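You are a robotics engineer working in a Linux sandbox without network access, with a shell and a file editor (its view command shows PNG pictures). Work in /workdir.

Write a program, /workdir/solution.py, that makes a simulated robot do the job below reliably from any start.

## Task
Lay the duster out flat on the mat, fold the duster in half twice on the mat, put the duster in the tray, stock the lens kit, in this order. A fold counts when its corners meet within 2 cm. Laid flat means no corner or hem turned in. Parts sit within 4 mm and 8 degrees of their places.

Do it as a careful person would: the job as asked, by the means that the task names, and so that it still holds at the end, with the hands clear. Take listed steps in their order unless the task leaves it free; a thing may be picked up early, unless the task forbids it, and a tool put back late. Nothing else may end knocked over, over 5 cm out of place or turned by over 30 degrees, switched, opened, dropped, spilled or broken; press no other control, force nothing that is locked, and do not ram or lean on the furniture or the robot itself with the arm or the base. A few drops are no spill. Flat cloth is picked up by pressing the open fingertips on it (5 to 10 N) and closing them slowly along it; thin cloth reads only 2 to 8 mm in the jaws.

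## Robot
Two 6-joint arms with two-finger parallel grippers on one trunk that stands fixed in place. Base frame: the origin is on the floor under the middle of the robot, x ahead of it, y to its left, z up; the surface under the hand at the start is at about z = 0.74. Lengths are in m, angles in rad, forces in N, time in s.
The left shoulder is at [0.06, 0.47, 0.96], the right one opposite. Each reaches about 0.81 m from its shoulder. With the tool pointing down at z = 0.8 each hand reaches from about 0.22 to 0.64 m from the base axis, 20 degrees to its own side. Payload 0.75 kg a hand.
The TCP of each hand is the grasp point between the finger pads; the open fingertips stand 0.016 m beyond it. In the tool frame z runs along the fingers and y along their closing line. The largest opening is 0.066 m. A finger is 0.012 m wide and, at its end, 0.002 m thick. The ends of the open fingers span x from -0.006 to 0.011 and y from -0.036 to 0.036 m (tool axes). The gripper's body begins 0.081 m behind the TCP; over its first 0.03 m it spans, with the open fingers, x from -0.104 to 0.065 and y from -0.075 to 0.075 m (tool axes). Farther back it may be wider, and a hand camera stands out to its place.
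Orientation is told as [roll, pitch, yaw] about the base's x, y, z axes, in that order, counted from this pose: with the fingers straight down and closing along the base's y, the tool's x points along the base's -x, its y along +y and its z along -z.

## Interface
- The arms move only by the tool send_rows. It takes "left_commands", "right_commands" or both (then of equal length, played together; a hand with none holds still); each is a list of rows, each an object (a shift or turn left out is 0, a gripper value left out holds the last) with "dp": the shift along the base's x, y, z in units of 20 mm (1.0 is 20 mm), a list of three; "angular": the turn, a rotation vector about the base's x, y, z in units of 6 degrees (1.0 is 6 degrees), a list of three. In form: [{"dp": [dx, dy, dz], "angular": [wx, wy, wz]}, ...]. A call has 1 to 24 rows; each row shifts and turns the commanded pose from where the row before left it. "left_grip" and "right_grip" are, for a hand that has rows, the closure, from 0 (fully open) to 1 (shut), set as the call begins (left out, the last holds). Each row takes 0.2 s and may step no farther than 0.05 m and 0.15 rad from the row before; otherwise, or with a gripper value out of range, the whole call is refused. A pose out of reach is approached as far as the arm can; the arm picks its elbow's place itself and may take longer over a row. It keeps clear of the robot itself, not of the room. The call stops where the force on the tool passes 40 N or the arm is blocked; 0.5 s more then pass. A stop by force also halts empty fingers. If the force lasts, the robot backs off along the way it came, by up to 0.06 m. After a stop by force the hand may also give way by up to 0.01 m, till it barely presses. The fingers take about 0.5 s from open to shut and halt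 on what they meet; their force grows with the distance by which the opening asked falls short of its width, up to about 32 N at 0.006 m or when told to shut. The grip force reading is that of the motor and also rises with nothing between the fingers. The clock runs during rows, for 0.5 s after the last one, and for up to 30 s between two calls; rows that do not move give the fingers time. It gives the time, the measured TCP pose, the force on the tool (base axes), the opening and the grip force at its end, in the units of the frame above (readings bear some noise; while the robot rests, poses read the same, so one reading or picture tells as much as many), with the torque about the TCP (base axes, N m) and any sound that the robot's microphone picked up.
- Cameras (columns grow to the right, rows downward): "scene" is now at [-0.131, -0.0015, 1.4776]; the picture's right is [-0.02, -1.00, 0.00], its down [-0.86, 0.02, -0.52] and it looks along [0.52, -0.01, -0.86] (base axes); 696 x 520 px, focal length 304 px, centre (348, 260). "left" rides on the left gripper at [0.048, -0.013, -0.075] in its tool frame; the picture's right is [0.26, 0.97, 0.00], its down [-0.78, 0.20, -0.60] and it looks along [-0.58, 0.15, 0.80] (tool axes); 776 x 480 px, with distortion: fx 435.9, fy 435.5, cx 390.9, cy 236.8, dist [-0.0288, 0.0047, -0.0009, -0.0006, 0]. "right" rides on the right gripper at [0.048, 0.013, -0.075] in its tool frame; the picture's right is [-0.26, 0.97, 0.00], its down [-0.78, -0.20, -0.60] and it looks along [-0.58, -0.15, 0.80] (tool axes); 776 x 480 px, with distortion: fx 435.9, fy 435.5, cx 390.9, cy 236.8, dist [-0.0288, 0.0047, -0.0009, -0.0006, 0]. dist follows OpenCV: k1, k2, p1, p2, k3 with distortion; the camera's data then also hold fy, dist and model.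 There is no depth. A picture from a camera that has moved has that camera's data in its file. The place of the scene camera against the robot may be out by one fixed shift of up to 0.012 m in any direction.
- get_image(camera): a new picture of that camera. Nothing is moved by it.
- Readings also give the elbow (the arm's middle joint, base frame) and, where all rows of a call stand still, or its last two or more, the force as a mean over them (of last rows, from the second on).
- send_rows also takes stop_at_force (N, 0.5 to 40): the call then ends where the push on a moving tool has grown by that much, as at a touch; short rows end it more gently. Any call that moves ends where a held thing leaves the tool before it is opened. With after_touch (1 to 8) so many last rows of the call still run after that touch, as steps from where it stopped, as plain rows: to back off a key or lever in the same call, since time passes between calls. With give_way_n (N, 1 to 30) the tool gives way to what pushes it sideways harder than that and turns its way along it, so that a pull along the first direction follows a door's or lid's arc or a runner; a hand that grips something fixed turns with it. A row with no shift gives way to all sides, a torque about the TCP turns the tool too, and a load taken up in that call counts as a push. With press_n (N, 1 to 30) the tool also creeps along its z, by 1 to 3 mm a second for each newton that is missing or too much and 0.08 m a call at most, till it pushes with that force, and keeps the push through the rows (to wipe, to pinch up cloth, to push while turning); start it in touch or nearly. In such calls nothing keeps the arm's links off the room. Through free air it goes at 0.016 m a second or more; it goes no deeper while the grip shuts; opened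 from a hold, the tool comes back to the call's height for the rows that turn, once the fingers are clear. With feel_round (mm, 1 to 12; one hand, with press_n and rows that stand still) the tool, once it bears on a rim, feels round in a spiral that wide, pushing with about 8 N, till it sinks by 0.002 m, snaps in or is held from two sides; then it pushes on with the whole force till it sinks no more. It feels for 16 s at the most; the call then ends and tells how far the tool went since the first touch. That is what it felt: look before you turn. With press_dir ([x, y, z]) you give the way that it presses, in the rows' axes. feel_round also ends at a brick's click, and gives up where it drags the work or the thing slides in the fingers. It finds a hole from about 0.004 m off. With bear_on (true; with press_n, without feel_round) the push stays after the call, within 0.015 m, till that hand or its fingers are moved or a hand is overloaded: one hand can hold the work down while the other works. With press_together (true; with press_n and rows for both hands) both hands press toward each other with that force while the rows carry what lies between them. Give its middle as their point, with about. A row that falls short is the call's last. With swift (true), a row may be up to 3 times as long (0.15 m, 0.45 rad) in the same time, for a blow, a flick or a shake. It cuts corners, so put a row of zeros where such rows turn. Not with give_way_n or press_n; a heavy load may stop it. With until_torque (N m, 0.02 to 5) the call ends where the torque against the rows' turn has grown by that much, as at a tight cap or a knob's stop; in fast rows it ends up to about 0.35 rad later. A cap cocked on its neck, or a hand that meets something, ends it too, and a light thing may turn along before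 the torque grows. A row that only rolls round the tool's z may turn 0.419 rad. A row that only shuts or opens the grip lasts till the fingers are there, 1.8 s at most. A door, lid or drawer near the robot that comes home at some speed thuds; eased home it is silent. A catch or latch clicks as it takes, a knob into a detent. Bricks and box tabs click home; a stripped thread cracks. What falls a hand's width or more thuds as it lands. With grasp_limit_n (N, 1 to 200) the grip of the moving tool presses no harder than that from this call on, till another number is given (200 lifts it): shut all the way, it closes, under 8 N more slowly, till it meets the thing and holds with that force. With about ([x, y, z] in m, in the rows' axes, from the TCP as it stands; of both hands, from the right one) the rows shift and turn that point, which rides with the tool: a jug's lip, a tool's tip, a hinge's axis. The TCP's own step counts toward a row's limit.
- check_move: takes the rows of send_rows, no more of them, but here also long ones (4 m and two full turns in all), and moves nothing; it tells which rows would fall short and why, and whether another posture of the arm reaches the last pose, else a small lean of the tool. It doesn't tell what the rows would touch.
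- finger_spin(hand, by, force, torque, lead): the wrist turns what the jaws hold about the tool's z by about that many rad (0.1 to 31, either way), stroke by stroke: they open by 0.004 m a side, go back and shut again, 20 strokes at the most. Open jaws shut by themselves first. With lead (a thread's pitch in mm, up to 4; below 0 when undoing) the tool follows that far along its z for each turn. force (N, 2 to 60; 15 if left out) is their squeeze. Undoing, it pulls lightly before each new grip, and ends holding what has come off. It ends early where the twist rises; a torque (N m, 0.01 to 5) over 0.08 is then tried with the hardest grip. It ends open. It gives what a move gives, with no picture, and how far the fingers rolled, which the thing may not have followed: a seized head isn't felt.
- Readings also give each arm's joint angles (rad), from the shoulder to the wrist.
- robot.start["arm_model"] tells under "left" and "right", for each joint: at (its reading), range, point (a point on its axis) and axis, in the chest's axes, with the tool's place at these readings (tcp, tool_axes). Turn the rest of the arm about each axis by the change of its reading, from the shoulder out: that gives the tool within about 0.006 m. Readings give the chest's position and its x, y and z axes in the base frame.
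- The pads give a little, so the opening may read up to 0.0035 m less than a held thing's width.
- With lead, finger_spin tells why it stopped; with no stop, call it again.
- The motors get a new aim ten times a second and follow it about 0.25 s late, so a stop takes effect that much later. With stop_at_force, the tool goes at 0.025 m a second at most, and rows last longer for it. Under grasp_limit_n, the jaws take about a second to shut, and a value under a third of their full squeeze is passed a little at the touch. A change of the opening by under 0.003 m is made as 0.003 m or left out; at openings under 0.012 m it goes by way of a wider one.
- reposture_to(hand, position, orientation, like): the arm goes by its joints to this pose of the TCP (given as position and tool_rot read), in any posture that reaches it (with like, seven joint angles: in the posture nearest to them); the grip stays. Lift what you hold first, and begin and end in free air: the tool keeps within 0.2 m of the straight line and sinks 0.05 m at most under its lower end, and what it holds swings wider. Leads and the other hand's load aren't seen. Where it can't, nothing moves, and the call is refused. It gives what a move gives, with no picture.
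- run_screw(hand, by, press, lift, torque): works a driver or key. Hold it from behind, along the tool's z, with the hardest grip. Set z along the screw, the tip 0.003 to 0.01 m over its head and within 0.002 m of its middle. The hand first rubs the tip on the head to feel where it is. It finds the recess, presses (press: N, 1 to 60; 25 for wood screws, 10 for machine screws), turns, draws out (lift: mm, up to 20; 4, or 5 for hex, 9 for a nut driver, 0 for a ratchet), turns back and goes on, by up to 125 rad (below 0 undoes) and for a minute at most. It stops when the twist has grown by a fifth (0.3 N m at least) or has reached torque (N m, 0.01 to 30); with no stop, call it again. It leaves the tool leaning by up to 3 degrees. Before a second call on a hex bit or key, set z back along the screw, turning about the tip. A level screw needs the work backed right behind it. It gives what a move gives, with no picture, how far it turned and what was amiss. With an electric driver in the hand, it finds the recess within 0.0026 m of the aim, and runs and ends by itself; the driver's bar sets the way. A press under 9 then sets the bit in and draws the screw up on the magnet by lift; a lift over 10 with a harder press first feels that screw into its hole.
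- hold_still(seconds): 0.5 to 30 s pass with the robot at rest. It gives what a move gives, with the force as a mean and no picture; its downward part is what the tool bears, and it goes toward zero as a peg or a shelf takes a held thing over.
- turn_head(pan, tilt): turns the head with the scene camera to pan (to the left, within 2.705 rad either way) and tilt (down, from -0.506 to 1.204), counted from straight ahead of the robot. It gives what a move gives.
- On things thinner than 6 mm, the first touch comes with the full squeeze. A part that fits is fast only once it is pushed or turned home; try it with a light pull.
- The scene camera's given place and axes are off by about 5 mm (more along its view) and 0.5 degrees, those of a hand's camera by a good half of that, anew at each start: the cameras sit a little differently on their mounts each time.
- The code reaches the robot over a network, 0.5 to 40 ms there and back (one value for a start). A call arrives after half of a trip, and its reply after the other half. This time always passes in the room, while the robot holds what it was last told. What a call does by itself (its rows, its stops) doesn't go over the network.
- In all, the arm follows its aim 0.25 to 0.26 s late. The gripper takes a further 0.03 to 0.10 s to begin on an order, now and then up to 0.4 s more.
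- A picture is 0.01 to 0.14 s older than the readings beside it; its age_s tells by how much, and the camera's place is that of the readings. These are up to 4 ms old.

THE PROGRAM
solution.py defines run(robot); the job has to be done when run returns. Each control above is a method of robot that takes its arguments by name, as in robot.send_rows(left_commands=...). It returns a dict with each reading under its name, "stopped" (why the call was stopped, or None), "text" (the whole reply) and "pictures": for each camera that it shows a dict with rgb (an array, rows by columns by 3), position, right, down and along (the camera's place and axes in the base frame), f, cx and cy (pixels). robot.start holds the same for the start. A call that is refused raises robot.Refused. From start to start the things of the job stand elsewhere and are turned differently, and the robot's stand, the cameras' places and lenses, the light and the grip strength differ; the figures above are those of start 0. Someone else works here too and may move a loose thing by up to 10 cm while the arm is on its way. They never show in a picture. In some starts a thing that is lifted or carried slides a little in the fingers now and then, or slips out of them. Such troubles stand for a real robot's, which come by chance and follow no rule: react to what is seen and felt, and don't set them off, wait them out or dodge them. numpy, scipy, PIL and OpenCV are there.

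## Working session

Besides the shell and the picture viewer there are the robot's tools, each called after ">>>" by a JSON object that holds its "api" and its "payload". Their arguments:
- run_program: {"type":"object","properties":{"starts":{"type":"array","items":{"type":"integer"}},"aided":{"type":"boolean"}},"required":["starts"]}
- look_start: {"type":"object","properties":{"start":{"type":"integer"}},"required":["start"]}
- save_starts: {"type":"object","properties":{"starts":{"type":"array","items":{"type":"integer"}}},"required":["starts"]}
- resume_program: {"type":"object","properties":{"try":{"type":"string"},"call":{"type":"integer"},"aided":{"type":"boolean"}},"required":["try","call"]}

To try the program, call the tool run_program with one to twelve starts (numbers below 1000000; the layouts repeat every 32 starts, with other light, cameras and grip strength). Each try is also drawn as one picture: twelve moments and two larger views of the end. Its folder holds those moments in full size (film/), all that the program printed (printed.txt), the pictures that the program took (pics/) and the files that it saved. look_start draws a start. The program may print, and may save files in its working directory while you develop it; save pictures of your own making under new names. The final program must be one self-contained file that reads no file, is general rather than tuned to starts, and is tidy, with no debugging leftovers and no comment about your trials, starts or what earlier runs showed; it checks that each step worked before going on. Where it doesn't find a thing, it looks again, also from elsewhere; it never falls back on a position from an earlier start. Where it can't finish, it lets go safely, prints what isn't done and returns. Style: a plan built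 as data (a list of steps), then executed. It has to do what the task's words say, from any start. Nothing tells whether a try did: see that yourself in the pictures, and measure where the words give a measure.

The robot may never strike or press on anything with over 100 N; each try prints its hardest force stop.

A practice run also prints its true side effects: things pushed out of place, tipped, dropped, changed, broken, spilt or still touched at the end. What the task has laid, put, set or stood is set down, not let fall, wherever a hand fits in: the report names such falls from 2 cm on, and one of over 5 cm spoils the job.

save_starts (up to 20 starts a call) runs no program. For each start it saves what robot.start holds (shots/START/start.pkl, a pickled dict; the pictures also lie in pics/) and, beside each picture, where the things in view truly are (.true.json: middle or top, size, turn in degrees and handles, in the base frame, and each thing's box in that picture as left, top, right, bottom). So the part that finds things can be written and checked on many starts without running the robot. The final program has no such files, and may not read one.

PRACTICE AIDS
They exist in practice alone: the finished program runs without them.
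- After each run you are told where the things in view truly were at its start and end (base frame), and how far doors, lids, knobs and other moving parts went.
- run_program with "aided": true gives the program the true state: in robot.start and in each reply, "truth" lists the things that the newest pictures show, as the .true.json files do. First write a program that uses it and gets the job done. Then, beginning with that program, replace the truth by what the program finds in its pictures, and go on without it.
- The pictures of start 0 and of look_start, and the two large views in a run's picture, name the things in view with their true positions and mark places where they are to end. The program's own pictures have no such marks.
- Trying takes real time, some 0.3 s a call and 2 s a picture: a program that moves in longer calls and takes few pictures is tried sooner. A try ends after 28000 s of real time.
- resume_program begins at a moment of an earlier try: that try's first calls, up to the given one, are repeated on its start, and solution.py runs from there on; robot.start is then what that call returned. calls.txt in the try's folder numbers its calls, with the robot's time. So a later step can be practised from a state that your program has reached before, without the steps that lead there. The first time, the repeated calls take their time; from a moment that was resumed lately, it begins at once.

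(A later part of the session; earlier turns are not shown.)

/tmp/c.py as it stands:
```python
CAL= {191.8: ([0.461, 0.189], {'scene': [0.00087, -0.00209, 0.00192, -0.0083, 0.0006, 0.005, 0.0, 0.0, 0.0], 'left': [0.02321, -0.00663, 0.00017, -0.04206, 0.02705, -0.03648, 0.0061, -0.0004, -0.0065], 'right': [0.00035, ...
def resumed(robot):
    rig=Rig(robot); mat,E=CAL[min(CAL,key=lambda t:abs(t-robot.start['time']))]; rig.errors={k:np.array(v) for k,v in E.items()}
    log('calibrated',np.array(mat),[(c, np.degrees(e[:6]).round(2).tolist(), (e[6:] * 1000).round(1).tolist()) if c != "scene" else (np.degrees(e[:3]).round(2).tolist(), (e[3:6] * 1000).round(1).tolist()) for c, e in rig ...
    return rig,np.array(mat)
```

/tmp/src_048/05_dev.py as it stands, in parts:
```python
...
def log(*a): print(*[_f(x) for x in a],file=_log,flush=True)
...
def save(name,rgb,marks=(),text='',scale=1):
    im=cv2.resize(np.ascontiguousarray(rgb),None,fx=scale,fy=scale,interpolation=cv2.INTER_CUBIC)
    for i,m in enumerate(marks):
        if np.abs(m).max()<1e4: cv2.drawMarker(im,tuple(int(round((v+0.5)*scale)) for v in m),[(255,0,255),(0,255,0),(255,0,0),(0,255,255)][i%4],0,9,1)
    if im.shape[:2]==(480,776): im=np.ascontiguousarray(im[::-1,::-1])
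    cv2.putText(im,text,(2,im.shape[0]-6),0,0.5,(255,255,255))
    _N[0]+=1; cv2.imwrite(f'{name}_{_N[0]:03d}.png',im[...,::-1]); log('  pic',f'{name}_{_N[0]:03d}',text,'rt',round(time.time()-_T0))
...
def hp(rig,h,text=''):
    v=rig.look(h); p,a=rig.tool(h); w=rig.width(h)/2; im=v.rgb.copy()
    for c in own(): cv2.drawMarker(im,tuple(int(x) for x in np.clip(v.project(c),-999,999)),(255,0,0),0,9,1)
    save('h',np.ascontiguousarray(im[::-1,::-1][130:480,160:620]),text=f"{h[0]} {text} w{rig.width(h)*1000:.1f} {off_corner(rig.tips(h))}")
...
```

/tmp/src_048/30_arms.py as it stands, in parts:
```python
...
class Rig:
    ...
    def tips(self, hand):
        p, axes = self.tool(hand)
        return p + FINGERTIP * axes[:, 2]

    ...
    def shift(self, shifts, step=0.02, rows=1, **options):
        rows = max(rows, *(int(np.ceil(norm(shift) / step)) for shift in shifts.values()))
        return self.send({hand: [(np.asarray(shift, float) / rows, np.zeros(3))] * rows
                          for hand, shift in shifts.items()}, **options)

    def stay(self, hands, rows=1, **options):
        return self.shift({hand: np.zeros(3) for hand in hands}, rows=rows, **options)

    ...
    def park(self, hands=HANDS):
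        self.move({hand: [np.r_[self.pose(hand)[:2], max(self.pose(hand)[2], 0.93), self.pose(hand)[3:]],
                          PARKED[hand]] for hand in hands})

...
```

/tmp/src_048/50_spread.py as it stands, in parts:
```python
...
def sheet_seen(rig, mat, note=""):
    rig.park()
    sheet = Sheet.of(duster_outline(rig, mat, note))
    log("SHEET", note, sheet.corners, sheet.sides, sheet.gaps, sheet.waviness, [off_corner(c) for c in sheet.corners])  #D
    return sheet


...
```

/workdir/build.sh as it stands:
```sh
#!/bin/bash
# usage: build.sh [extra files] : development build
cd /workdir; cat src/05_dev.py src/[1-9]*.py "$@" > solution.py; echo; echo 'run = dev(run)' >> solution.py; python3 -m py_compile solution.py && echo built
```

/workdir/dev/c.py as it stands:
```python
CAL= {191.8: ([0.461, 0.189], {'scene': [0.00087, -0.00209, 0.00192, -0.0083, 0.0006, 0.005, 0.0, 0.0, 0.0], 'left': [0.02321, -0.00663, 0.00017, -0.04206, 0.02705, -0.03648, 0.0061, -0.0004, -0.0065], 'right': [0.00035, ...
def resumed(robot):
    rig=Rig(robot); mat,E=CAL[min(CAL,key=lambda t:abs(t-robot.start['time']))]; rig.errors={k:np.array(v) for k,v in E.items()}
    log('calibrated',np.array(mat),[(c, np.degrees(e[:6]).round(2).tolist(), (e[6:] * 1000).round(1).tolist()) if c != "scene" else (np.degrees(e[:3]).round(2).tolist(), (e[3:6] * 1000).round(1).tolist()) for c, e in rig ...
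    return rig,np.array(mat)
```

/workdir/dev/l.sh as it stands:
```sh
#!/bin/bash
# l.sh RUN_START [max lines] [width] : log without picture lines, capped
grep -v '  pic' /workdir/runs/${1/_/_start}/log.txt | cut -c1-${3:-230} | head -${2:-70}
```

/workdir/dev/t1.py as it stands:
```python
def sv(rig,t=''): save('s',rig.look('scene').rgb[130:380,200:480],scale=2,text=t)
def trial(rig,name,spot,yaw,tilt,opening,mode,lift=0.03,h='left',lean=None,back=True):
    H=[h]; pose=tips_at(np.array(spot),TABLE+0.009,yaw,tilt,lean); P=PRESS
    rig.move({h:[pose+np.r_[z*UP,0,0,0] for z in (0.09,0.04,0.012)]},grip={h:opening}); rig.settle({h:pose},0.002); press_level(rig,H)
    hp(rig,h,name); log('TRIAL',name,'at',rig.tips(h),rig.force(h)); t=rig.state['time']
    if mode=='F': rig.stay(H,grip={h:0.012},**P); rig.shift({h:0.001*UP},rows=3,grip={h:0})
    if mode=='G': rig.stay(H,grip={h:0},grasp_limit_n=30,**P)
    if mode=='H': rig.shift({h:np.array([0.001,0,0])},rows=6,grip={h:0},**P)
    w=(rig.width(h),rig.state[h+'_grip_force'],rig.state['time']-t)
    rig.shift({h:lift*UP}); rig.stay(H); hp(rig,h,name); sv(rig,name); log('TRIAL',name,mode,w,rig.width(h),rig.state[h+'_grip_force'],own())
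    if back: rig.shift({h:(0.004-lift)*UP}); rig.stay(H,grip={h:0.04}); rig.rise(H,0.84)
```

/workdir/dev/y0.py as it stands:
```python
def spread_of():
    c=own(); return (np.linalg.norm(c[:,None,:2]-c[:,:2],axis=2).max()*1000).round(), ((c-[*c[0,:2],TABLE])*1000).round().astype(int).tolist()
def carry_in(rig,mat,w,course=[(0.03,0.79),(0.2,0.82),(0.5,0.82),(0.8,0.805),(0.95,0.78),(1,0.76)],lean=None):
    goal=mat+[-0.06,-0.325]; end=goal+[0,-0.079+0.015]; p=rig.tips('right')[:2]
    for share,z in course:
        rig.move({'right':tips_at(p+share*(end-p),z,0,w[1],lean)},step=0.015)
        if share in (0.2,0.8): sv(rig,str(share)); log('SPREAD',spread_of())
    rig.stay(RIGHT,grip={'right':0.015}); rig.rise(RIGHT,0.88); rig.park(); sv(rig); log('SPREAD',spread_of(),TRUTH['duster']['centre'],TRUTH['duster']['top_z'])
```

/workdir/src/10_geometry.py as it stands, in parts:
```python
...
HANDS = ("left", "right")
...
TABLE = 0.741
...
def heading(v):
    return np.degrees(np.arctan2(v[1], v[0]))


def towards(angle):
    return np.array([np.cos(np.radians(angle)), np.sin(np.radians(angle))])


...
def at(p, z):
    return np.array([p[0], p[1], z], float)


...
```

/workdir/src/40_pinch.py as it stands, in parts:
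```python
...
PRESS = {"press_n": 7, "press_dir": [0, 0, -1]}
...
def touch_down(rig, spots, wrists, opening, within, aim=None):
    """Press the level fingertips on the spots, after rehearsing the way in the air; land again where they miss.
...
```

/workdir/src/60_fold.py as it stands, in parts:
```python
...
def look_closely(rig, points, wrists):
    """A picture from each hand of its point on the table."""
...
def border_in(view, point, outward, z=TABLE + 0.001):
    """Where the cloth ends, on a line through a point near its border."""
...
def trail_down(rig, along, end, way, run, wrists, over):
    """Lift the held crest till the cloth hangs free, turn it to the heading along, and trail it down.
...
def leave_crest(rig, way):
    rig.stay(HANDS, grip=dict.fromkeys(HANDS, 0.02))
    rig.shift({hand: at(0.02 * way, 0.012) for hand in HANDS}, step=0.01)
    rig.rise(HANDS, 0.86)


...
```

```bash
cd /workdir && dev/l.sh 063_1 400 200 | grep -v '^  >' | tail -n +2; python3 dev/m.py 063_1 5 320 h,s,v
```

```text
TOUCH ['left', [-0.9, 0.9], [0.3, 0.1, -0.4], [-3.7, 2.5, 7.1]]
SLID [5.29, -26.858] [[0.286, 0.151, 0.744], [0.312, 0.153, 0.743], [0.592, 0.156, 0.746], [0.601, 0.16, 0.744]]
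FREE [[0.286, 0.151, 0.744], [0.307, 0.151, 0.744], [0.591, 0.157, 0.745], [0.601, 0.16, 0.742]]
AIM left 0.7449 [6.3, 7.2]
TOUCH ['left', [-1.5, -2.5], [0.6, 0.2, -0.1], [-6.4, 3.6, 9.7]]
AIM left 0.7449 [7.4, 8.1]
TOUCH ['left', [-1.9, -1.2], [-0.3, 0.2, -0.2], [-3.7, 3.7, 6.9]]
AIM left 0.745 [9.9, 11.3]
TOUCH ['left', [0.6, 1.5], [0.2, -0.1, 0.5], [-5.6, 3.6, 9.8]]
SHUT left [0.448, 0.15, 0.749] [[0.307, 0.162, 0.745], [0.316, 0.159, 0.745], [0.584, 0.163, 0.744], [0.588, 0.166, 0.742]]
MARK 25
HUNG [[0.526, 0.16, 0.763], [0.524, 0.166, 0.779], [0.568, 0.158, 0.768], [0.556, 0.165, 0.767]] 0.1122 0.1238
DOWN [[0.475, 0.161, 0.742], [0.475, 0.156, 0.741], [0.472, 0.159, 0.747], [0.475, 0.164, 0.746]] 0.1147
MARK 30
TOP twice A=0.0248 [[[0.474, 0.161, 0.742], [0.474, 0.157, 0.741], [0.468, 0.164, 0.748], [0.475, 0.165, 0.745]], 0.26, 0.765]
SHEET twice [[0.475, 0.166], [0.475, -0.001], [0.323, 0.011], [0.314, 0.165]] [0.166, 0.152, 0.155, 0.161] [0.004, 0.006, 0.009, 0.006] 0.007 [[3, 1], [1, 158], [1, 210], [2, 154]]
SPREAD [9.0, [[0, 0, 1], [0, -4, 0], [-6, 3, 7], [1, 4, 4]]]
(1600, 563)
```

View /workdir/pics/a.png

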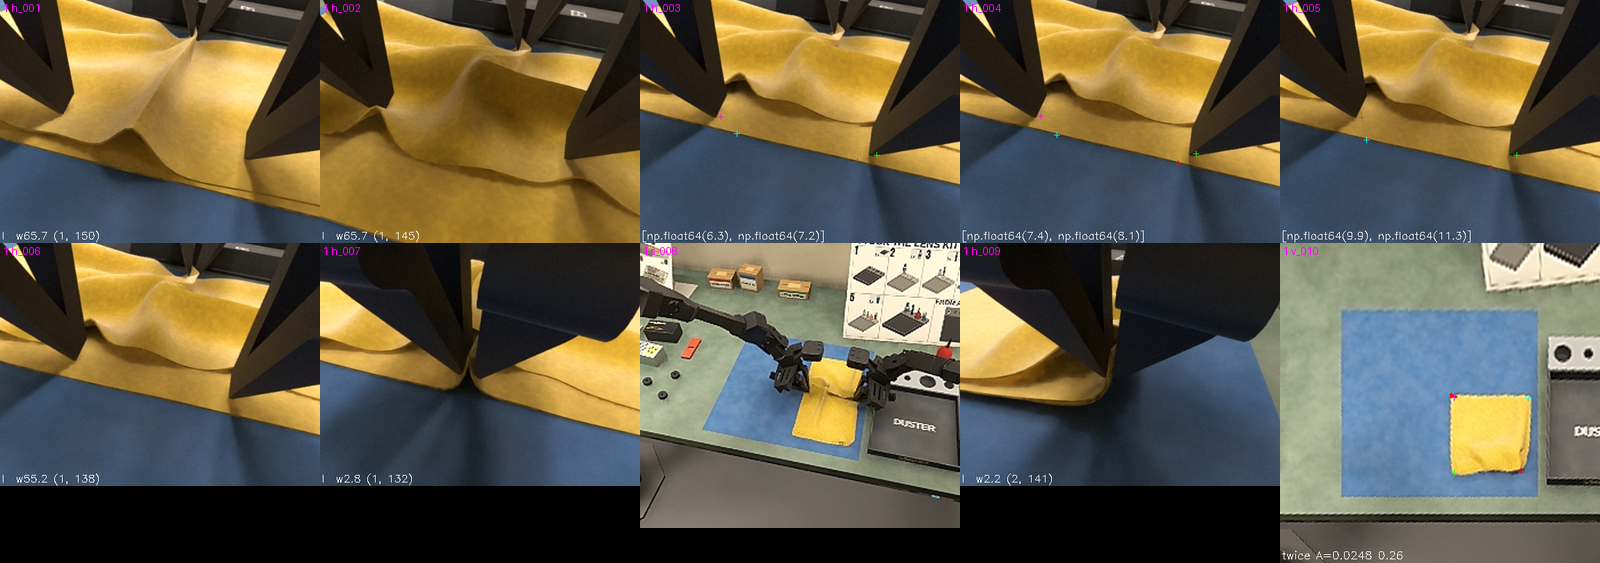

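```bash
cd /workdir && cat > dev/z7.py <<'E'
MAXCALLS[0]=200
def run(robot):
    rig,mat=resumed(robot)
    sheet=sheet_seen(rig,mat,'twice'); fl,fr,nr,nl=sheet.corners
    along=heading(fl-fr); across=towards(along); ahead=towards(along-90)
    wrists = {"left": (along - 180, 35), "right": (along, 35)}
    pts={'left':nl-0.022*across,'right':nr+0.022*across}
    views=look_closely(rig,{h:pts[h] for h in HANDS},wrists)
    for h in HANDS: save('h',views[h].rgb)
    edge={h:border_in(views[h],pts[h]+0.005*ahead,-ahead,TABLE+0.004) for h in HANDS}; log('EDGE',pts,edge)
    O=0.044
    touch_down(rig,{h:edge[h]+(O/2-0.008)*ahead for h in HANDS},wrists,O,0.004)
    for h in HANDS: hp(rig,h)
    begun={h:rig.tips(h)[:2] for h in HANDS}
    for o in (0.036,0.028,0.02,0.013):
        rig.shift({h:at(begun[h]+(O-o)/2*ahead-rig.tips(h)[:2],0) for h in HANDS},rows=2,grip=dict.fromkeys(HANDS,o),**PRESS)
        log('STEP',o,[(rig.tips(h)[:2]-begun[h])*1000 for h in HANDS],spread_of())
        if o in (0.028,0.013):
            for h in HANDS: hp(rig,h)
    rig.stay(HANDS,grip=dict.fromkeys(HANDS,0),grasp_limit_n=30); rig.stay(HANDS,rows=2)
    for h in HANDS: hp(rig,h)
    sv(rig); log('MARK',_calls[0],spread_of())
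    goal=mat+[-0.06,-0.325]
    W={"left": (-180, -35), "right": (0, 35)}
    trail_down(rig, 90, goal+[-0.075,-0.055], towards(180), 0.18, W, 8); sv(rig)
    leave_crest(rig,towards(180)*0); rig.park(); sv(rig); log('SPREAD',spread_of())
E
./build.sh dev/c.py dev/t1.py dev/y0.py dev/z7.py
```

```text
built
```

>>> {"api": "resume_program", "payload": {"try": "063_start1", "call": 247, "aided": true}}

```text
start 1: the program ran to its end; ended at 385 s after 36 calls; force stops 0; side effects: none; picture: runs/064_start1/film.png
truly, at the start (base frame, m): duster middle [0.448, 0.166, 0.763], its own corners [[0.369, 0.222, 0.741], [0.459, 0.182, 0.742], [0.532, 0.06, 0.741], [0.54, 0.192, 0.742]], 20% lying open; mat top [0.463, 0.189, 0.741], turned -90.0 degrees; tray top [0.403, -0.136, 0.744], turned -90.0 degrees; lens spray bottle middle [0.439, -0.324, 0.788], turned 95.0 degrees; lens brush middle [0.584, -0.278, 0.79], turned -62.0 degrees; air blower middle [0.647, -0.208, 0.79], turned 89.0 degrees; swab tube middle [0.651, -0.292, 0.78], turned 47.0 degrees; tray middle [0.435, -0.136, 0.752], turned -90.0 degrees
truly, at the end (base frame, m): duster middle [0.386, -0.149, 0.748], its own corners [[0.471, -0.082, 0.745], [0.435, -0.12, 0.745], [0.432, -0.061, 0.745], [0.47, -0.08, 0.75]], 27% lying open; mat top [0.463, 0.189, 0.741], turned -90.0 degrees; tray top [0.403, -0.138, 0.744], turned -91.0 degrees; lens spray bottle middle [0.439, -0.324, 0.788], turned 95.0 degrees; lens brush middle [0.584, -0.278, 0.79], turned -62.0 degrees; air blower middle [0.647, -0.208, 0.79], turned 89.0 degrees; swab tube middle [0.651, -0.292, 0.78], turned 47.0 degrees; thumb nut middle [0.348, 0.534, 0.747], turned -90.0 degrees; thumb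 nut middle [0.423, 0.534, 0.747], turned -90.0 degrees; thumb nut middle [0.383, 0.599, 0.747], turned -90.0 degrees; screw terminal middle [0.323, 0.684, 0.756], turned -90.0 degrees; tray middle [0.435, -0.138, 0.752], turned -91.0 degrees; screw terminal middle [0.323, 0.716, 0.756], turned -90.0 degrees; supply module middle [0.473, 0.644, 0.761], turned -95.0 degrees; clamp bar middle [0.538, 0.539, 0.744], turned 0.0 degrees
```

```bash
cd /workdir && dev/l.sh 064_1 400 200 | grep -v '^  >' | tail -n +2; python3 dev/m.py 064_1 4 400 h,s
```

```text
TOP twice A=0.0248 [[[0.474, 0.161, 0.742], [0.474, 0.157, 0.741], [0.468, 0.164, 0.748], [0.475, 0.165, 0.745]], 0.26, 0.765]
SHEET twice [[0.475, 0.166], [0.475, -0.001], [0.323, 0.011], [0.314, 0.165]] [0.166, 0.152, 0.155, 0.161] [0.005, 0.006, 0.01, 0.006] 0.007 [[3, 1], [1, 158], [1, 210], [2, 154]]
EDGE {'left': [0.314, 0.143], 'right': [0.323, 0.033]} {'left': [0.316, 0.143], 'right': [0.323, 0.033]}
TOUCH ['left', [0.9, 1.5], [0.5, 0.6, 0.7], [-3.1, 2.7, 8.5]] ['right', [-1.6, -3.2], [-0.8, 0.5, 0.1], [-0.7, -2.3, 6.9]]
STEP 0.036 [[2.517, -0.297], [2.018, 1.326]] [12.0, [[0, 0, 1], [0, -4, 0], [-8, 5, 6], [0, 3, 5]]]
STEP 0.028 [[6.099, -1.886], [4.836, 2.422]] [15.0, [[0, 0, 1], [0, -4, 0], [-11, 6, 7], [0, 3, 5]]]
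STEP 0.02 [[9.697, -2.082], [6.193, 2.755]] [15.0, [[0, 0, 1], [0, -4, 0], [-12, 5, 8], [0, 2, 5]]]
STEP 0.013 [[11.999, -1.606], [6.892, 3.492]] [14.0, [[0, 0, 1], [0, -4, 0], [-12, 4, 8], [0, 1, 5]]]
MARK 27 [28.0, [[0, 0, 1], [0, -4, 0], [-25, 9, 4], [1, 0, 7]]]
HUNG [[0.498, -0.099, 0.754], [0.495, -0.109, 0.752], [0.536, -0.082, 0.795], [0.544, -0.1, 0.766]] 0.0888 0.0896
DOWN [[0.468, -0.08, 0.745], [0.433, -0.12, 0.745], [0.429, -0.062, 0.745], [0.467, -0.079, 0.75]] 0.0866
SPREAD [59.0, [[0, 0, 4], [-36, -38, 4], [-39, 21, 4], [-1, 2, 9]]]
(1600, 1322)
```

View /workdir/pics/a.png

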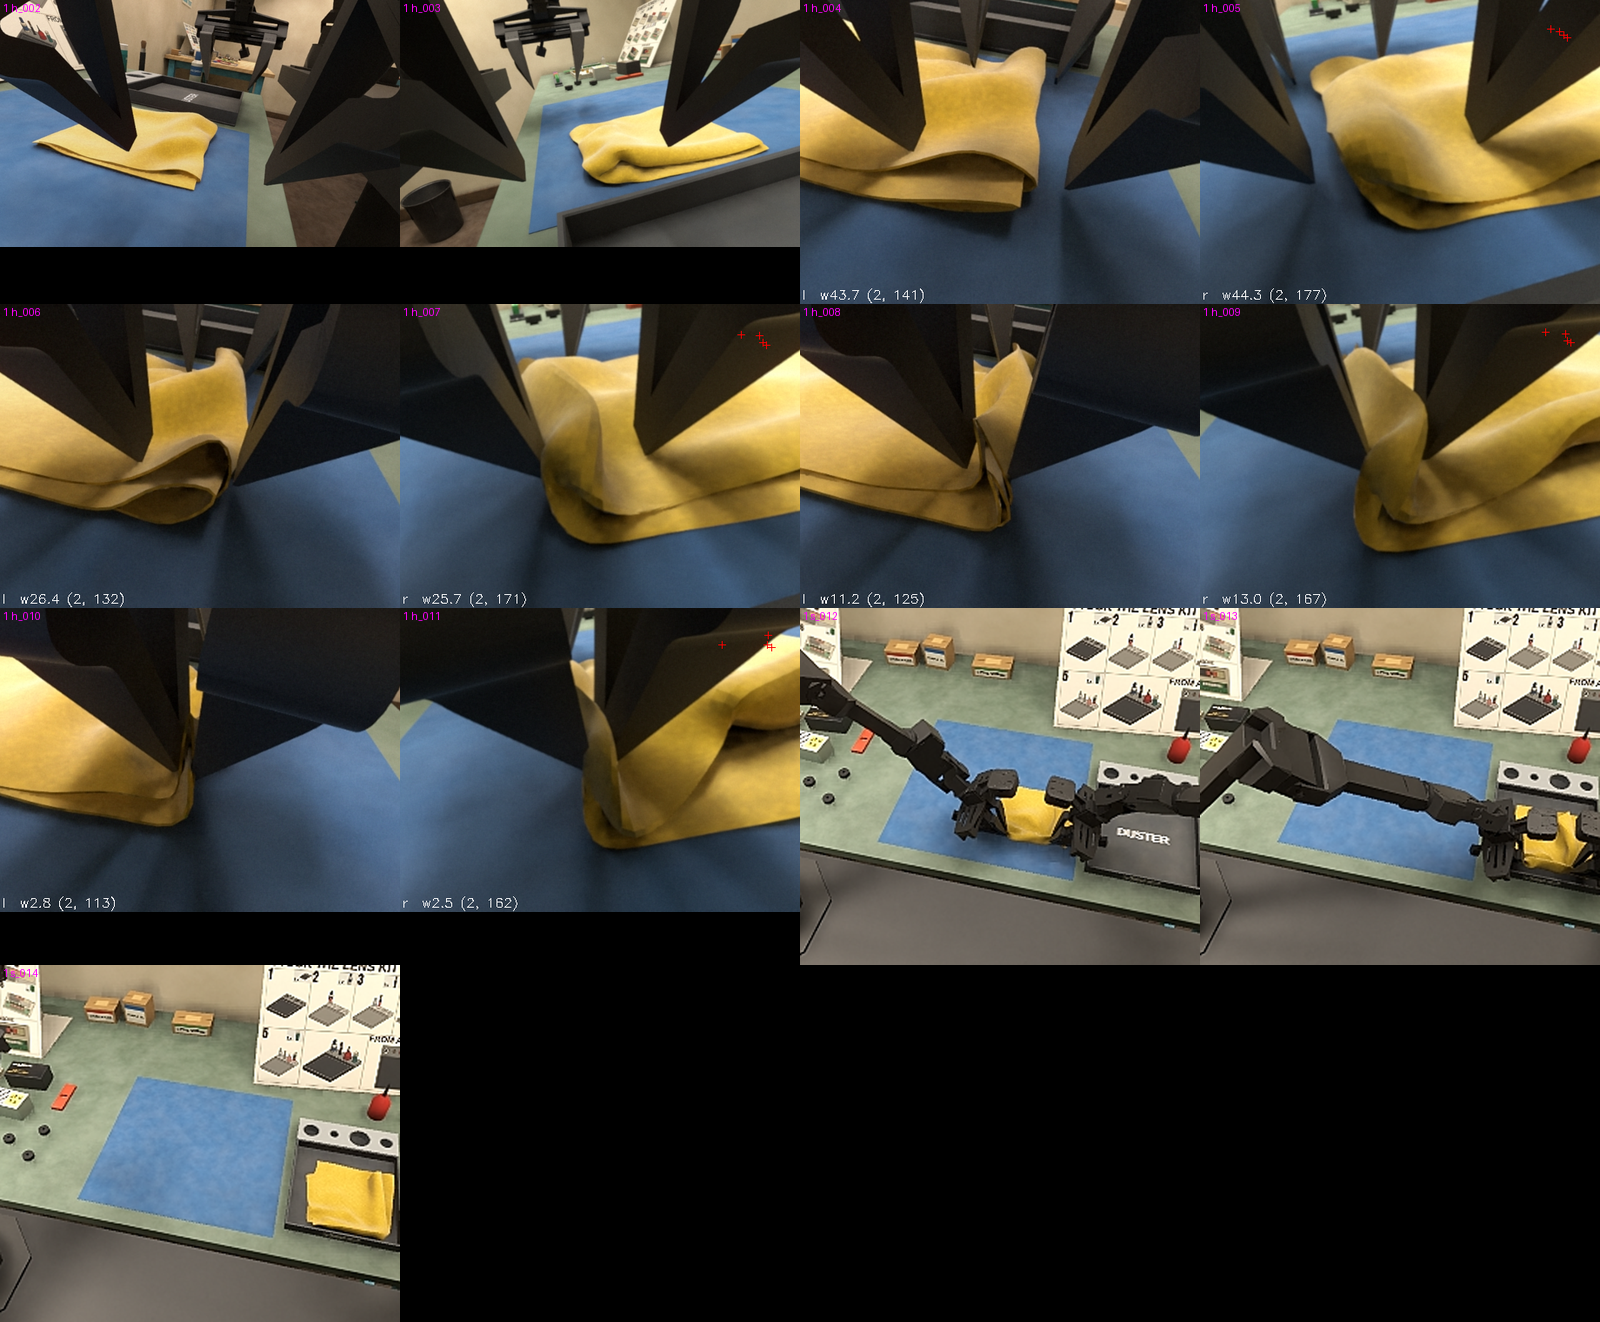

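```bash
cd /workdir && wc -l src/* && cat build.sh && cat src/05_dev.py src/10_geometry.py src/20_pictures.py
```

```text
   62 src/05_dev.py
  133 src/10_geometry.py
  153 src/20_pictures.py
   54 src/25_fitting.py
  195 src/30_arms.py
  249 src/40_pinch.py
  299 src/50_spread.py
  146 src/60_fold.py
  175 src/75_kitsight.py
  246 src/80_kit.py
 1712 total
#!/bin/bash
# usage: build.sh [extra files] : development build
cd /workdir; cat src/05_dev.py src/[1-9]*.py "$@" > solution.py; echo; echo 'run = dev(run)' >> solution.py; python3 -m py_compile solution.py && echo built
import time, pickle, traceback
import numpy as np, cv2
_T0=time.time(); _log=open('log.txt','w'); _N=[0]; TRUTH={}; _calls=[0]; MAXCALLS=[150]
def _f(x):
    if isinstance(x,np.ndarray): return np.round(x,3).tolist()
    if isinstance(x,(float,np.floating)): return round(float(x),4)
    if isinstance(x,(list,tuple)): return [_f(y) for y in x]
    if isinstance(x,dict): return {k:_f(y) for k,y in x.items()}
    return x
def log(*a): print(*[_f(x) for x in a],file=_log,flush=True)
def show(rig,hands):
    L=rig.state
    log('  >',_calls[0],L['time'],*[f"{h[0]} {_f(rig.pose(h)[:3])} {rig.pose(h)[3:].round().astype(int).tolist()} F{L[h+'_contact_force']} w{L[h+'_width']}/{L[h+'_grip_force']}" for h in hands],(L['stopped'] or '')[:100],'SHORT '+L['text'][L['text'].find('short by')-90:][:160].replace('\n',' ') if 'short by' in L['text'] else '')
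def save(name,rgb,marks=(),text='',scale=1):
    im=cv2.resize(np.ascontiguousarray(rgb),None,fx=scale,fy=scale,interpolation=cv2.INTER_CUBIC)
    for i,m in enumerate(marks):
        if np.abs(m).max()<1e4: cv2.drawMarker(im,tuple(int(round((v+0.5)*scale)) for v in m),[(255,0,255),(0,255,0),(255,0,0),(0,255,255)][i%4],0,9,1)
    if im.shape[:2]==(480,776): im=np.ascontiguousarray(im[::-1,::-1])
    cv2.putText(im,text,(2,im.shape[0]-6),0,0.5,(255,255,255))
    _N[0]+=1; cv2.imwrite(f'{name}_{_N[0]:03d}.png',im[...,::-1]); log('  pic',f'{name}_{_N[0]:03d}',text,'rt',round(time.time()-_T0))
def dump(name,obj): pickle.dump(obj,open(f'{name}_{_N[0]:03d}.pkl','wb'))
class Spy:
    def __init__(s,r): s._r=r; s.start=r.start; s.Refused=r.Refused; s._t(r.start)
    def _t(s,o):
        for t in o.get('truth') or []: TRUTH[t['name']+('2' if t['name']=='tray' and 'top' in t else '')]=t
    def __getattr__(s,k):
        def f(**kw):
            _calls[0]+=1; assert _calls[0]<MAXCALLS[0],'too many calls'; o=getattr(s._r,k)(**kw); s._t(o); return o
        return f
def dev(fn):
    def run(robot):
        try: fn(Spy(robot))
        except Exception: log(traceback.format_exc()); print('EXC')
    return run
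def own(): return np.array(TRUTH['duster']['own_corners']) if 'duster' in TRUTH else np.zeros((0,3))
def off_corner(p):
    c=own()
    if not len(c): return None
    d=np.linalg.norm(c[:,:len(p)]-p,axis=1); return (int(d.argmin()),round(d.min()*1000))
def hp(rig,h,text=''):
    v=rig.look(h); p,a=rig.tool(h); w=rig.width(h)/2; im=v.rgb.copy()
    for c in own(): cv2.drawMarker(im,tuple(int(x) for x in np.clip(v.project(c),-999,999)),(255,0,0),0,9,1)
    save('h',np.ascontiguousarray(im[::-1,::-1][130:480,160:620]),text=f"{h[0]} {text} w{rig.width(h)*1000:.1f} {off_corner(rig.tips(h))}")
def vp(view,chart,text,marks=()):
    im=chart.rgb.copy(); t=TRUTH.get('duster')
    for i,c in enumerate(own()): cv2.circle(im,tuple(int(round(x)) for x in chart.pixels(view.on_plane(view.project(c)))),2,(255,0,0),-1)
    log('TOP',text,t and (t['own_corners'],t['lies_open'],t['top_z']))
    save('v',im,[chart.pixels(m) for m in marks],f"{text} {t and t['lies_open']}")
def _dots(v,pts,im,col):
    for q in v.project(np.array(pts)): cv2.circle(im,tuple(np.clip(q,-999,1999).round().astype(int).tolist()),1,col,-1)
def kp(v,p,foot,axis,text):
    im=(255*(v.rgb/255.)**0.7).astype(np.uint8); front,side,d,h=[a[0] for a in facing(v,foot[None],axis[None])]
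    z,r,sl,_=p.slices(0.004).T; g=np.arccos(np.clip((r+sl*(h-z))/d,-1,1))
    pts=[foot+zz*axis+rr*(np.cos(a)*front+np.sin(a)*side) for sg in (1,-1) for zz,rr,a in zip(z,r,sg*g)]
    pts+=[foot+zz*axis+rr*(np.cos(a)*front+np.sin(a)*side) for zz,rr in [(0,p.radius)]+[(b[0],b[2]) for b in p.bands] for a in np.linspace(-1.1,1.1,7)]
    _dots(v,pts,im,(0,255,0)); save('k',im,text=text); log('KP',p.name,text)
def kr(v,rack,text):
    im=v.rgb.copy(); _dots(v,placed(rack_edges(0),rack)[0],im,(255,0,255)); save('k',im,text=text); log('KR',rack,text)
def true_gap(p):
    if p.name not in TRUTH or 'tray' not in TRUTH: return None
    tr=TRUTH['tray']; yaw=tr['yaw']+90; r0=np.r_[np.array(tr['centre'][:2])+0.108*towards(yaw),RACK_TOP,yaw]; t=TRUTH[p.name]
    return ((hole_of(p,r0)-np.r_[t['centre'][:2],t['foot_top_z'][0]])*1000).round(),t['tilt']
"""Spread the duster, fold it twice, lay it in the tray and stock the lens kit.

Lengths are in metres, angles in degrees, places in the base frame.  A hand's
pose is (x, y, z, yaw, lean_x, lean_y): the jaws close at right angles to the
heading yaw, and the fingers lean from straight down towards (lean_x, lean_y).
"""
from dataclasses import dataclass
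from itertools import permutations

import cv2
import numpy as np
from numpy.linalg import norm
from scipy.ndimage import gaussian_filter1d, minimum_filter1d
from scipy.optimize import least_squares
from scipy.spatial.transform import Rotation

HANDS = ("left", "right")
SIDE_OF = {"left": 1, "right": -1}
SHOULDER = {"left": np.array([0.06, 0.47, 0.96]), "right": np.array([0.06, -0.47, 0.96])}
UPPER_ARM, FOREARM, WRIST_TO_TCP = 0.3059, 0.3, 0.2
FINGERTIP, FULL_OPENING = 0.016, 0.066
PARKED = {"left": (0.25, 0.45, 1.05, -10, 10, 0), "right": (0.25, -0.33, 1.05, 30, 9, 5)}
POSE_SCALE = np.array([1, 1, 1, 0.002, 0.002, 0.002])
UP = np.array([0.0, 0.0, 1.0])
FINGERS_DOWN = np.diag([-1.0, 1.0, -1.0])

TABLE = 0.741
MAT_HALF = np.array([0.19, 0.20])
SIDE = 0.316


class Failed(Exception):
    """A step could not be done."""


# ---------------------------------------------------------------- geometry

def unit(v):
    return np.asarray(v, float) / norm(v)


def heading(v):
    return np.degrees(np.arctan2(v[1], v[0]))


def towards(angle):
    return np.array([np.cos(np.radians(angle)), np.sin(np.radians(angle))])


def wrap(angle):
    return (angle + 180) % 360 - 180


def at(p, z):
    return np.array([p[0], p[1], z], float)


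def bearing(hand, p):
    return heading((p[0] - SHOULDER[hand][0], p[1] - SHOULDER[hand][1]))


def turn(rotvec):
    return Rotation.from_rotvec(rotvec).as_matrix()


def turn_between(a, b):
    return Rotation.from_matrix(b @ a.T).as_rotvec()


def leaning(lean_x, lean_y):
    return turn(np.radians([lean_y, -lean_x, 0]))


def tool_axes(yaw, lean_x, lean_y):
    return leaning(lean_x, lean_y) @ turn(UP * np.radians(yaw)) @ FINGERS_DOWN


def lowest_edge(axes):
    """Where the fingertips first meet the table, from the TCP."""
    return axes @ [np.interp(-axes[2, 0], [-0.15, 0.15], [-0.003, 0.0075]), 0, FINGERTIP]


def tips_at(p, z, yaw, tilt=0, lean=None):
    """The pose with the fingertips over p at height z, tilted towards the heading lean (or yaw)."""
    wrist = np.r_[yaw, tilt * towards(yaw if lean is None else lean)]
    return np.r_[at(p, z) - lowest_edge(tool_axes(*wrist)), wrist]


def posture(hand, p, axes):
    """Joint angles (rad) for a pose, and the tool's twist per radian of each joint."""
    shoulder, along = SHOULDER[hand], axes[:, 2]
    wrist = p - WRIST_TO_TCP * along
    span = wrist - shoulder
    length = np.clip(norm(span), 0.05, UPPER_ARM + FOREARM - 1e-4)
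    outward = unit(at(span, 0))
    sideways = np.cross(UP, outward)
    lean = np.arctan2(span @ outward, span[2]) - np.arccos(
        (UPPER_ARM ** 2 + length ** 2 - FOREARM ** 2) / (2 * UPPER_ARM * length))
    bend = np.arccos((length ** 2 - UPPER_ARM ** 2 - FOREARM ** 2) / (2 * UPPER_ARM * FOREARM))
    elbow = shoulder + UPPER_ARM * (outward * np.sin(lean) + UP * np.cos(lean))
    forearm = outward * np.sin(lean + bend) + UP * np.cos(lean + bend)
    hinge = unit(np.cross(forearm, along) + 1e-9)
    angles = np.array([
        np.arctan2(span[1], span[0]), lean, bend,
        np.arctan2(sideways @ along, np.cross(sideways, forearm) @ along),
        np.arccos(np.clip(forearm @ along, -1, 1)),
        np.arctan2(np.cross(hinge, axes[:, 1]) @ along, hinge @ axes[:, 1])])
    about = np.array([UP, sideways, sideways, forearm, hinge, along])
    levers = p - np.array([shoulder, shoulder, elbow, wrist, wrist, wrist])
    return angles, np.c_[about, np.cross(about, levers)].T


def reachable(hand, pose, least_bend=0.4):
    """Whether a pose keeps clear of joint limits, full stretch and a straight wrist."""
    angles, _ = posture(hand, np.asarray(pose[:3], float), tool_axes(*pose[3:]))
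    return bool(np.all(angles > [-1.7, -1.5, least_bend, -1.5, 0.22, -2.85])
                and np.all(angles < [1.7, 1.37, 2.45, 1.5, 2.05, 2.85]))


def leant(pose, lean):
    """The pose with that much more lean, turned about the fingertips."""
    wrist = pose[3:] + np.r_[0, lean]
    return np.r_[pose[:3] + FINGERTIP * (tool_axes(*pose[3:]) - tool_axes(*wrist))[:, 2], wrist]


def within_reach(hand, pose):
    """The pose with the least added lean at which it is reachable; high up, with room to spare."""
    outward = towards(bearing(hand, pose))
    for least_bend in (np.interp(pose[2], [0.83, 0.95], [0.4, 0.75]), 0.55, 0.4, 0.25):
        for extra in sorted(range(-40, 82, 2), key=abs):
            if reachable(hand, leant(pose, extra * outward), least_bend):
                return leant(pose, extra * outward)
    return pose


# ---------------------------------------------------------------- pictures

@dataclass
class View:
    """A picture with its camera; the columns of axes are right, down and along."""
    rgb: np.ndarray
    position: np.ndarray
    axes: np.ndarray
    lens: np.ndarray
    distortion: np.ndarray

    @classmethod
    def of(cls, picture):
        lens = [[picture["f"], 0, picture["cx"] - 0.5],
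                [0, picture.get("fy", picture["f"]), picture["cy"] - 0.5], [0, 0, 1]]
        return cls(np.ascontiguousarray(picture["rgb"]), np.array(picture["position"], float),
                   np.column_stack([picture["right"], picture["down"], picture["along"]]),
                   np.array(lens, float), np.array(picture.get("dist", np.zeros(5)), float))

    def moved(self, twist, pivot):
        rotation = turn(twist[:3])
        return View(self.rgb, pivot + twist[3:] + rotation @ (self.position - pivot),
                    rotation @ self.axes, self.lens, self.distortion)

    def in_frame(self, origin, axes):
        return View(self.rgb, (self.position - origin) @ axes, axes.T @ self.axes, self.lens, self.distortion)

    def project(self, points):
        local = (np.asarray(points, float) - self.position) @ self.axes
        depth = np.maximum(local[..., 2], 1e-4)
        x, y = local[..., 0] / depth, local[..., 1] / depth
        k1, k2, p1, p2, k3 = self.distortion
        r2 = np.minimum(x * x + y * y, 3)
        gain = 1 + r2 * (k1 + r2 * (k2 + r2 * k3))
        x, y = (x * gain + 2 * p1 * x * y + p2 * (r2 + 2 * x * x),
                y * gain + 2 * p2 * x * y + p1 * (r2 + 2 * y * y))
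        return np.stack([x, y], -1) * self.lens.diagonal()[:2] + self.lens[:2, 2]

    def rays(self, pixels):
        pixels = np.asarray(pixels, float)
        flat = cv2.undistortPoints(pixels.reshape(-1, 1, 2), self.lens, self.distortion)
        return flat.reshape(pixels.shape) @ self.axes[:, :2].T + self.axes[:, 2]

    def on_plane(self, pixels, z=TABLE):
        rays = self.rays(pixels)
        return self.position + rays * (z - self.position[2]) / rays[..., 2:]

    def from_above(self, centre, half, cell, z=TABLE):
        """The plane at height z round centre, as a map with +x up and +y to the left."""
        steps = half - (np.arange(round(2 * half / cell)) + 0.5) * cell
        grid = np.stack(np.broadcast_arrays(centre[0] + steps[:, None], centre[1] + steps, z), -1)
        pixels = np.clip(self.project(grid), -1e4, 1e4).astype(np.float32)
        return Map(cv2.remap(self.rgb, pixels[..., 0], pixels[..., 1], cv2.INTER_CUBIC),
                   np.asarray(centre[:2]) + half - cell / 2, cell)


@dataclass
class Map:
    rgb: np.ndarray
    origin: np.ndarray
    cell: float

    def places(self, pixels):
        return self.origin - np.asarray(pixels)[..., ::-1] * self.cell

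    def pixels(self, places):
        return ((self.origin - np.asarray(places)[..., :2]) / self.cell)[..., ::-1]


def channels(rgb):
    return cv2.split(cv2.GaussianBlur(rgb, (0, 0), 0.8).astype(np.float32) + 1)


def grown(mask, size):
    return cv2.dilate(mask.astype(np.uint8), np.ones((size, size))) > 0


def opened(mask, size):
    return cv2.morphologyEx(mask.astype(np.uint8), cv2.MORPH_OPEN, np.ones((size, size))) > 0


def largest(mask):
    count, labels, stats, _ = cv2.connectedComponentsWithStats(mask.astype(np.uint8))
    return labels == 1 + np.argmax(stats[1:, 4]) if count > 1 else mask


def pixels_of(mask):
    return np.argwhere(mask)[:, ::-1].astype(float)


def sample(mask, pixels):
    """The mask's values at these pixels; False outside the picture."""
    columns, rows = np.moveaxis(np.clip(np.round(pixels), -1, mask.shape[::-1]).astype(int) + 1, -1, 0)
    return np.pad(mask, 1)[rows, columns]


def duster_mask(rgb):
    r, g, b = channels(rgb)
    return (r - b > 0.30 * r) & (r > g) & (g > 0.62 * r) & (g - b > 0.2 * r) & (r > 50)


@dataclass
class Tip:
    """A convex corner of the cloth's outline."""
    point: np.ndarray
    outward: np.ndarray
    angle: float


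def outline_of(chart, mask, spacing=0.002):
    """The mask's outer border as evenly spaced places."""
    contours, _ = cv2.findContours(mask.astype(np.uint8), cv2.RETR_EXTERNAL, cv2.CHAIN_APPROX_NONE)
    border = chart.places(max(contours, key=len)[:, 0])
    border = gaussian_filter1d(border, 1.5, axis=0, mode="wrap")
    border = np.vstack([border, border[:1]])
    along = np.r_[0, np.cumsum(norm(np.diff(border, axis=0), axis=1))]
    even = np.arange(0, along[-1], spacing)
    return np.column_stack([np.interp(even, along, coordinate) for coordinate in border.T])


def tips_of(outline, arm=13, bluntest=140):
    """The corners of an outline, each measured between the points arm steps before and after it."""
    before, after = np.roll(outline, arm, 0) - outline, np.roll(outline, -arm, 0) - outline
    sense = np.sign(cv2.contourArea(outline.astype(np.float32), oriented=True))
    angles = sense * (heading(before.T) - heading(after.T)) % 360
    sharpest = minimum_filter1d(angles, arm + 1, mode="wrap")
    return [Tip(outline[i], -unit(unit(before[i]) + unit(after[i])), angles[i])
            for i in np.flatnonzero((angles == sharpest) & (angles < bluntest))]


def mat_mask(rgb):
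    r, g, b = channels(rgb)
    return largest(opened((b > 1.08 * g) & (b > 1.3 * r) & (b > 50), 3))


def mat_border(rgb):
    """Pixels where the mat meets the bare table."""
    r, g, b = channels(rgb)
    mat = mat_mask(rgb)
    bare = opened((g > 1.03 * b) & (g > 0.97 * r) & (g > 60), 5)
    border = mat & grown(~mat, 3) & grown(bare, 9) & ~grown(duster_mask(rgb), 17)
    pixels = pixels_of(border)
    return pixels[::max(1, len(pixels) // 150)]


def off_border(view, pixels, mat):
    """How far, in pixels, seen points are from the mat's outline."""
    points = view.on_plane(pixels)
    gap = np.max(np.abs(points[:, :2] - mat) - MAT_HALF, axis=1)
    sight = points - view.position
    return gap * view.lens[0, 0] * -sight[:, 2] / np.sum(sight ** 2, axis=1)
```

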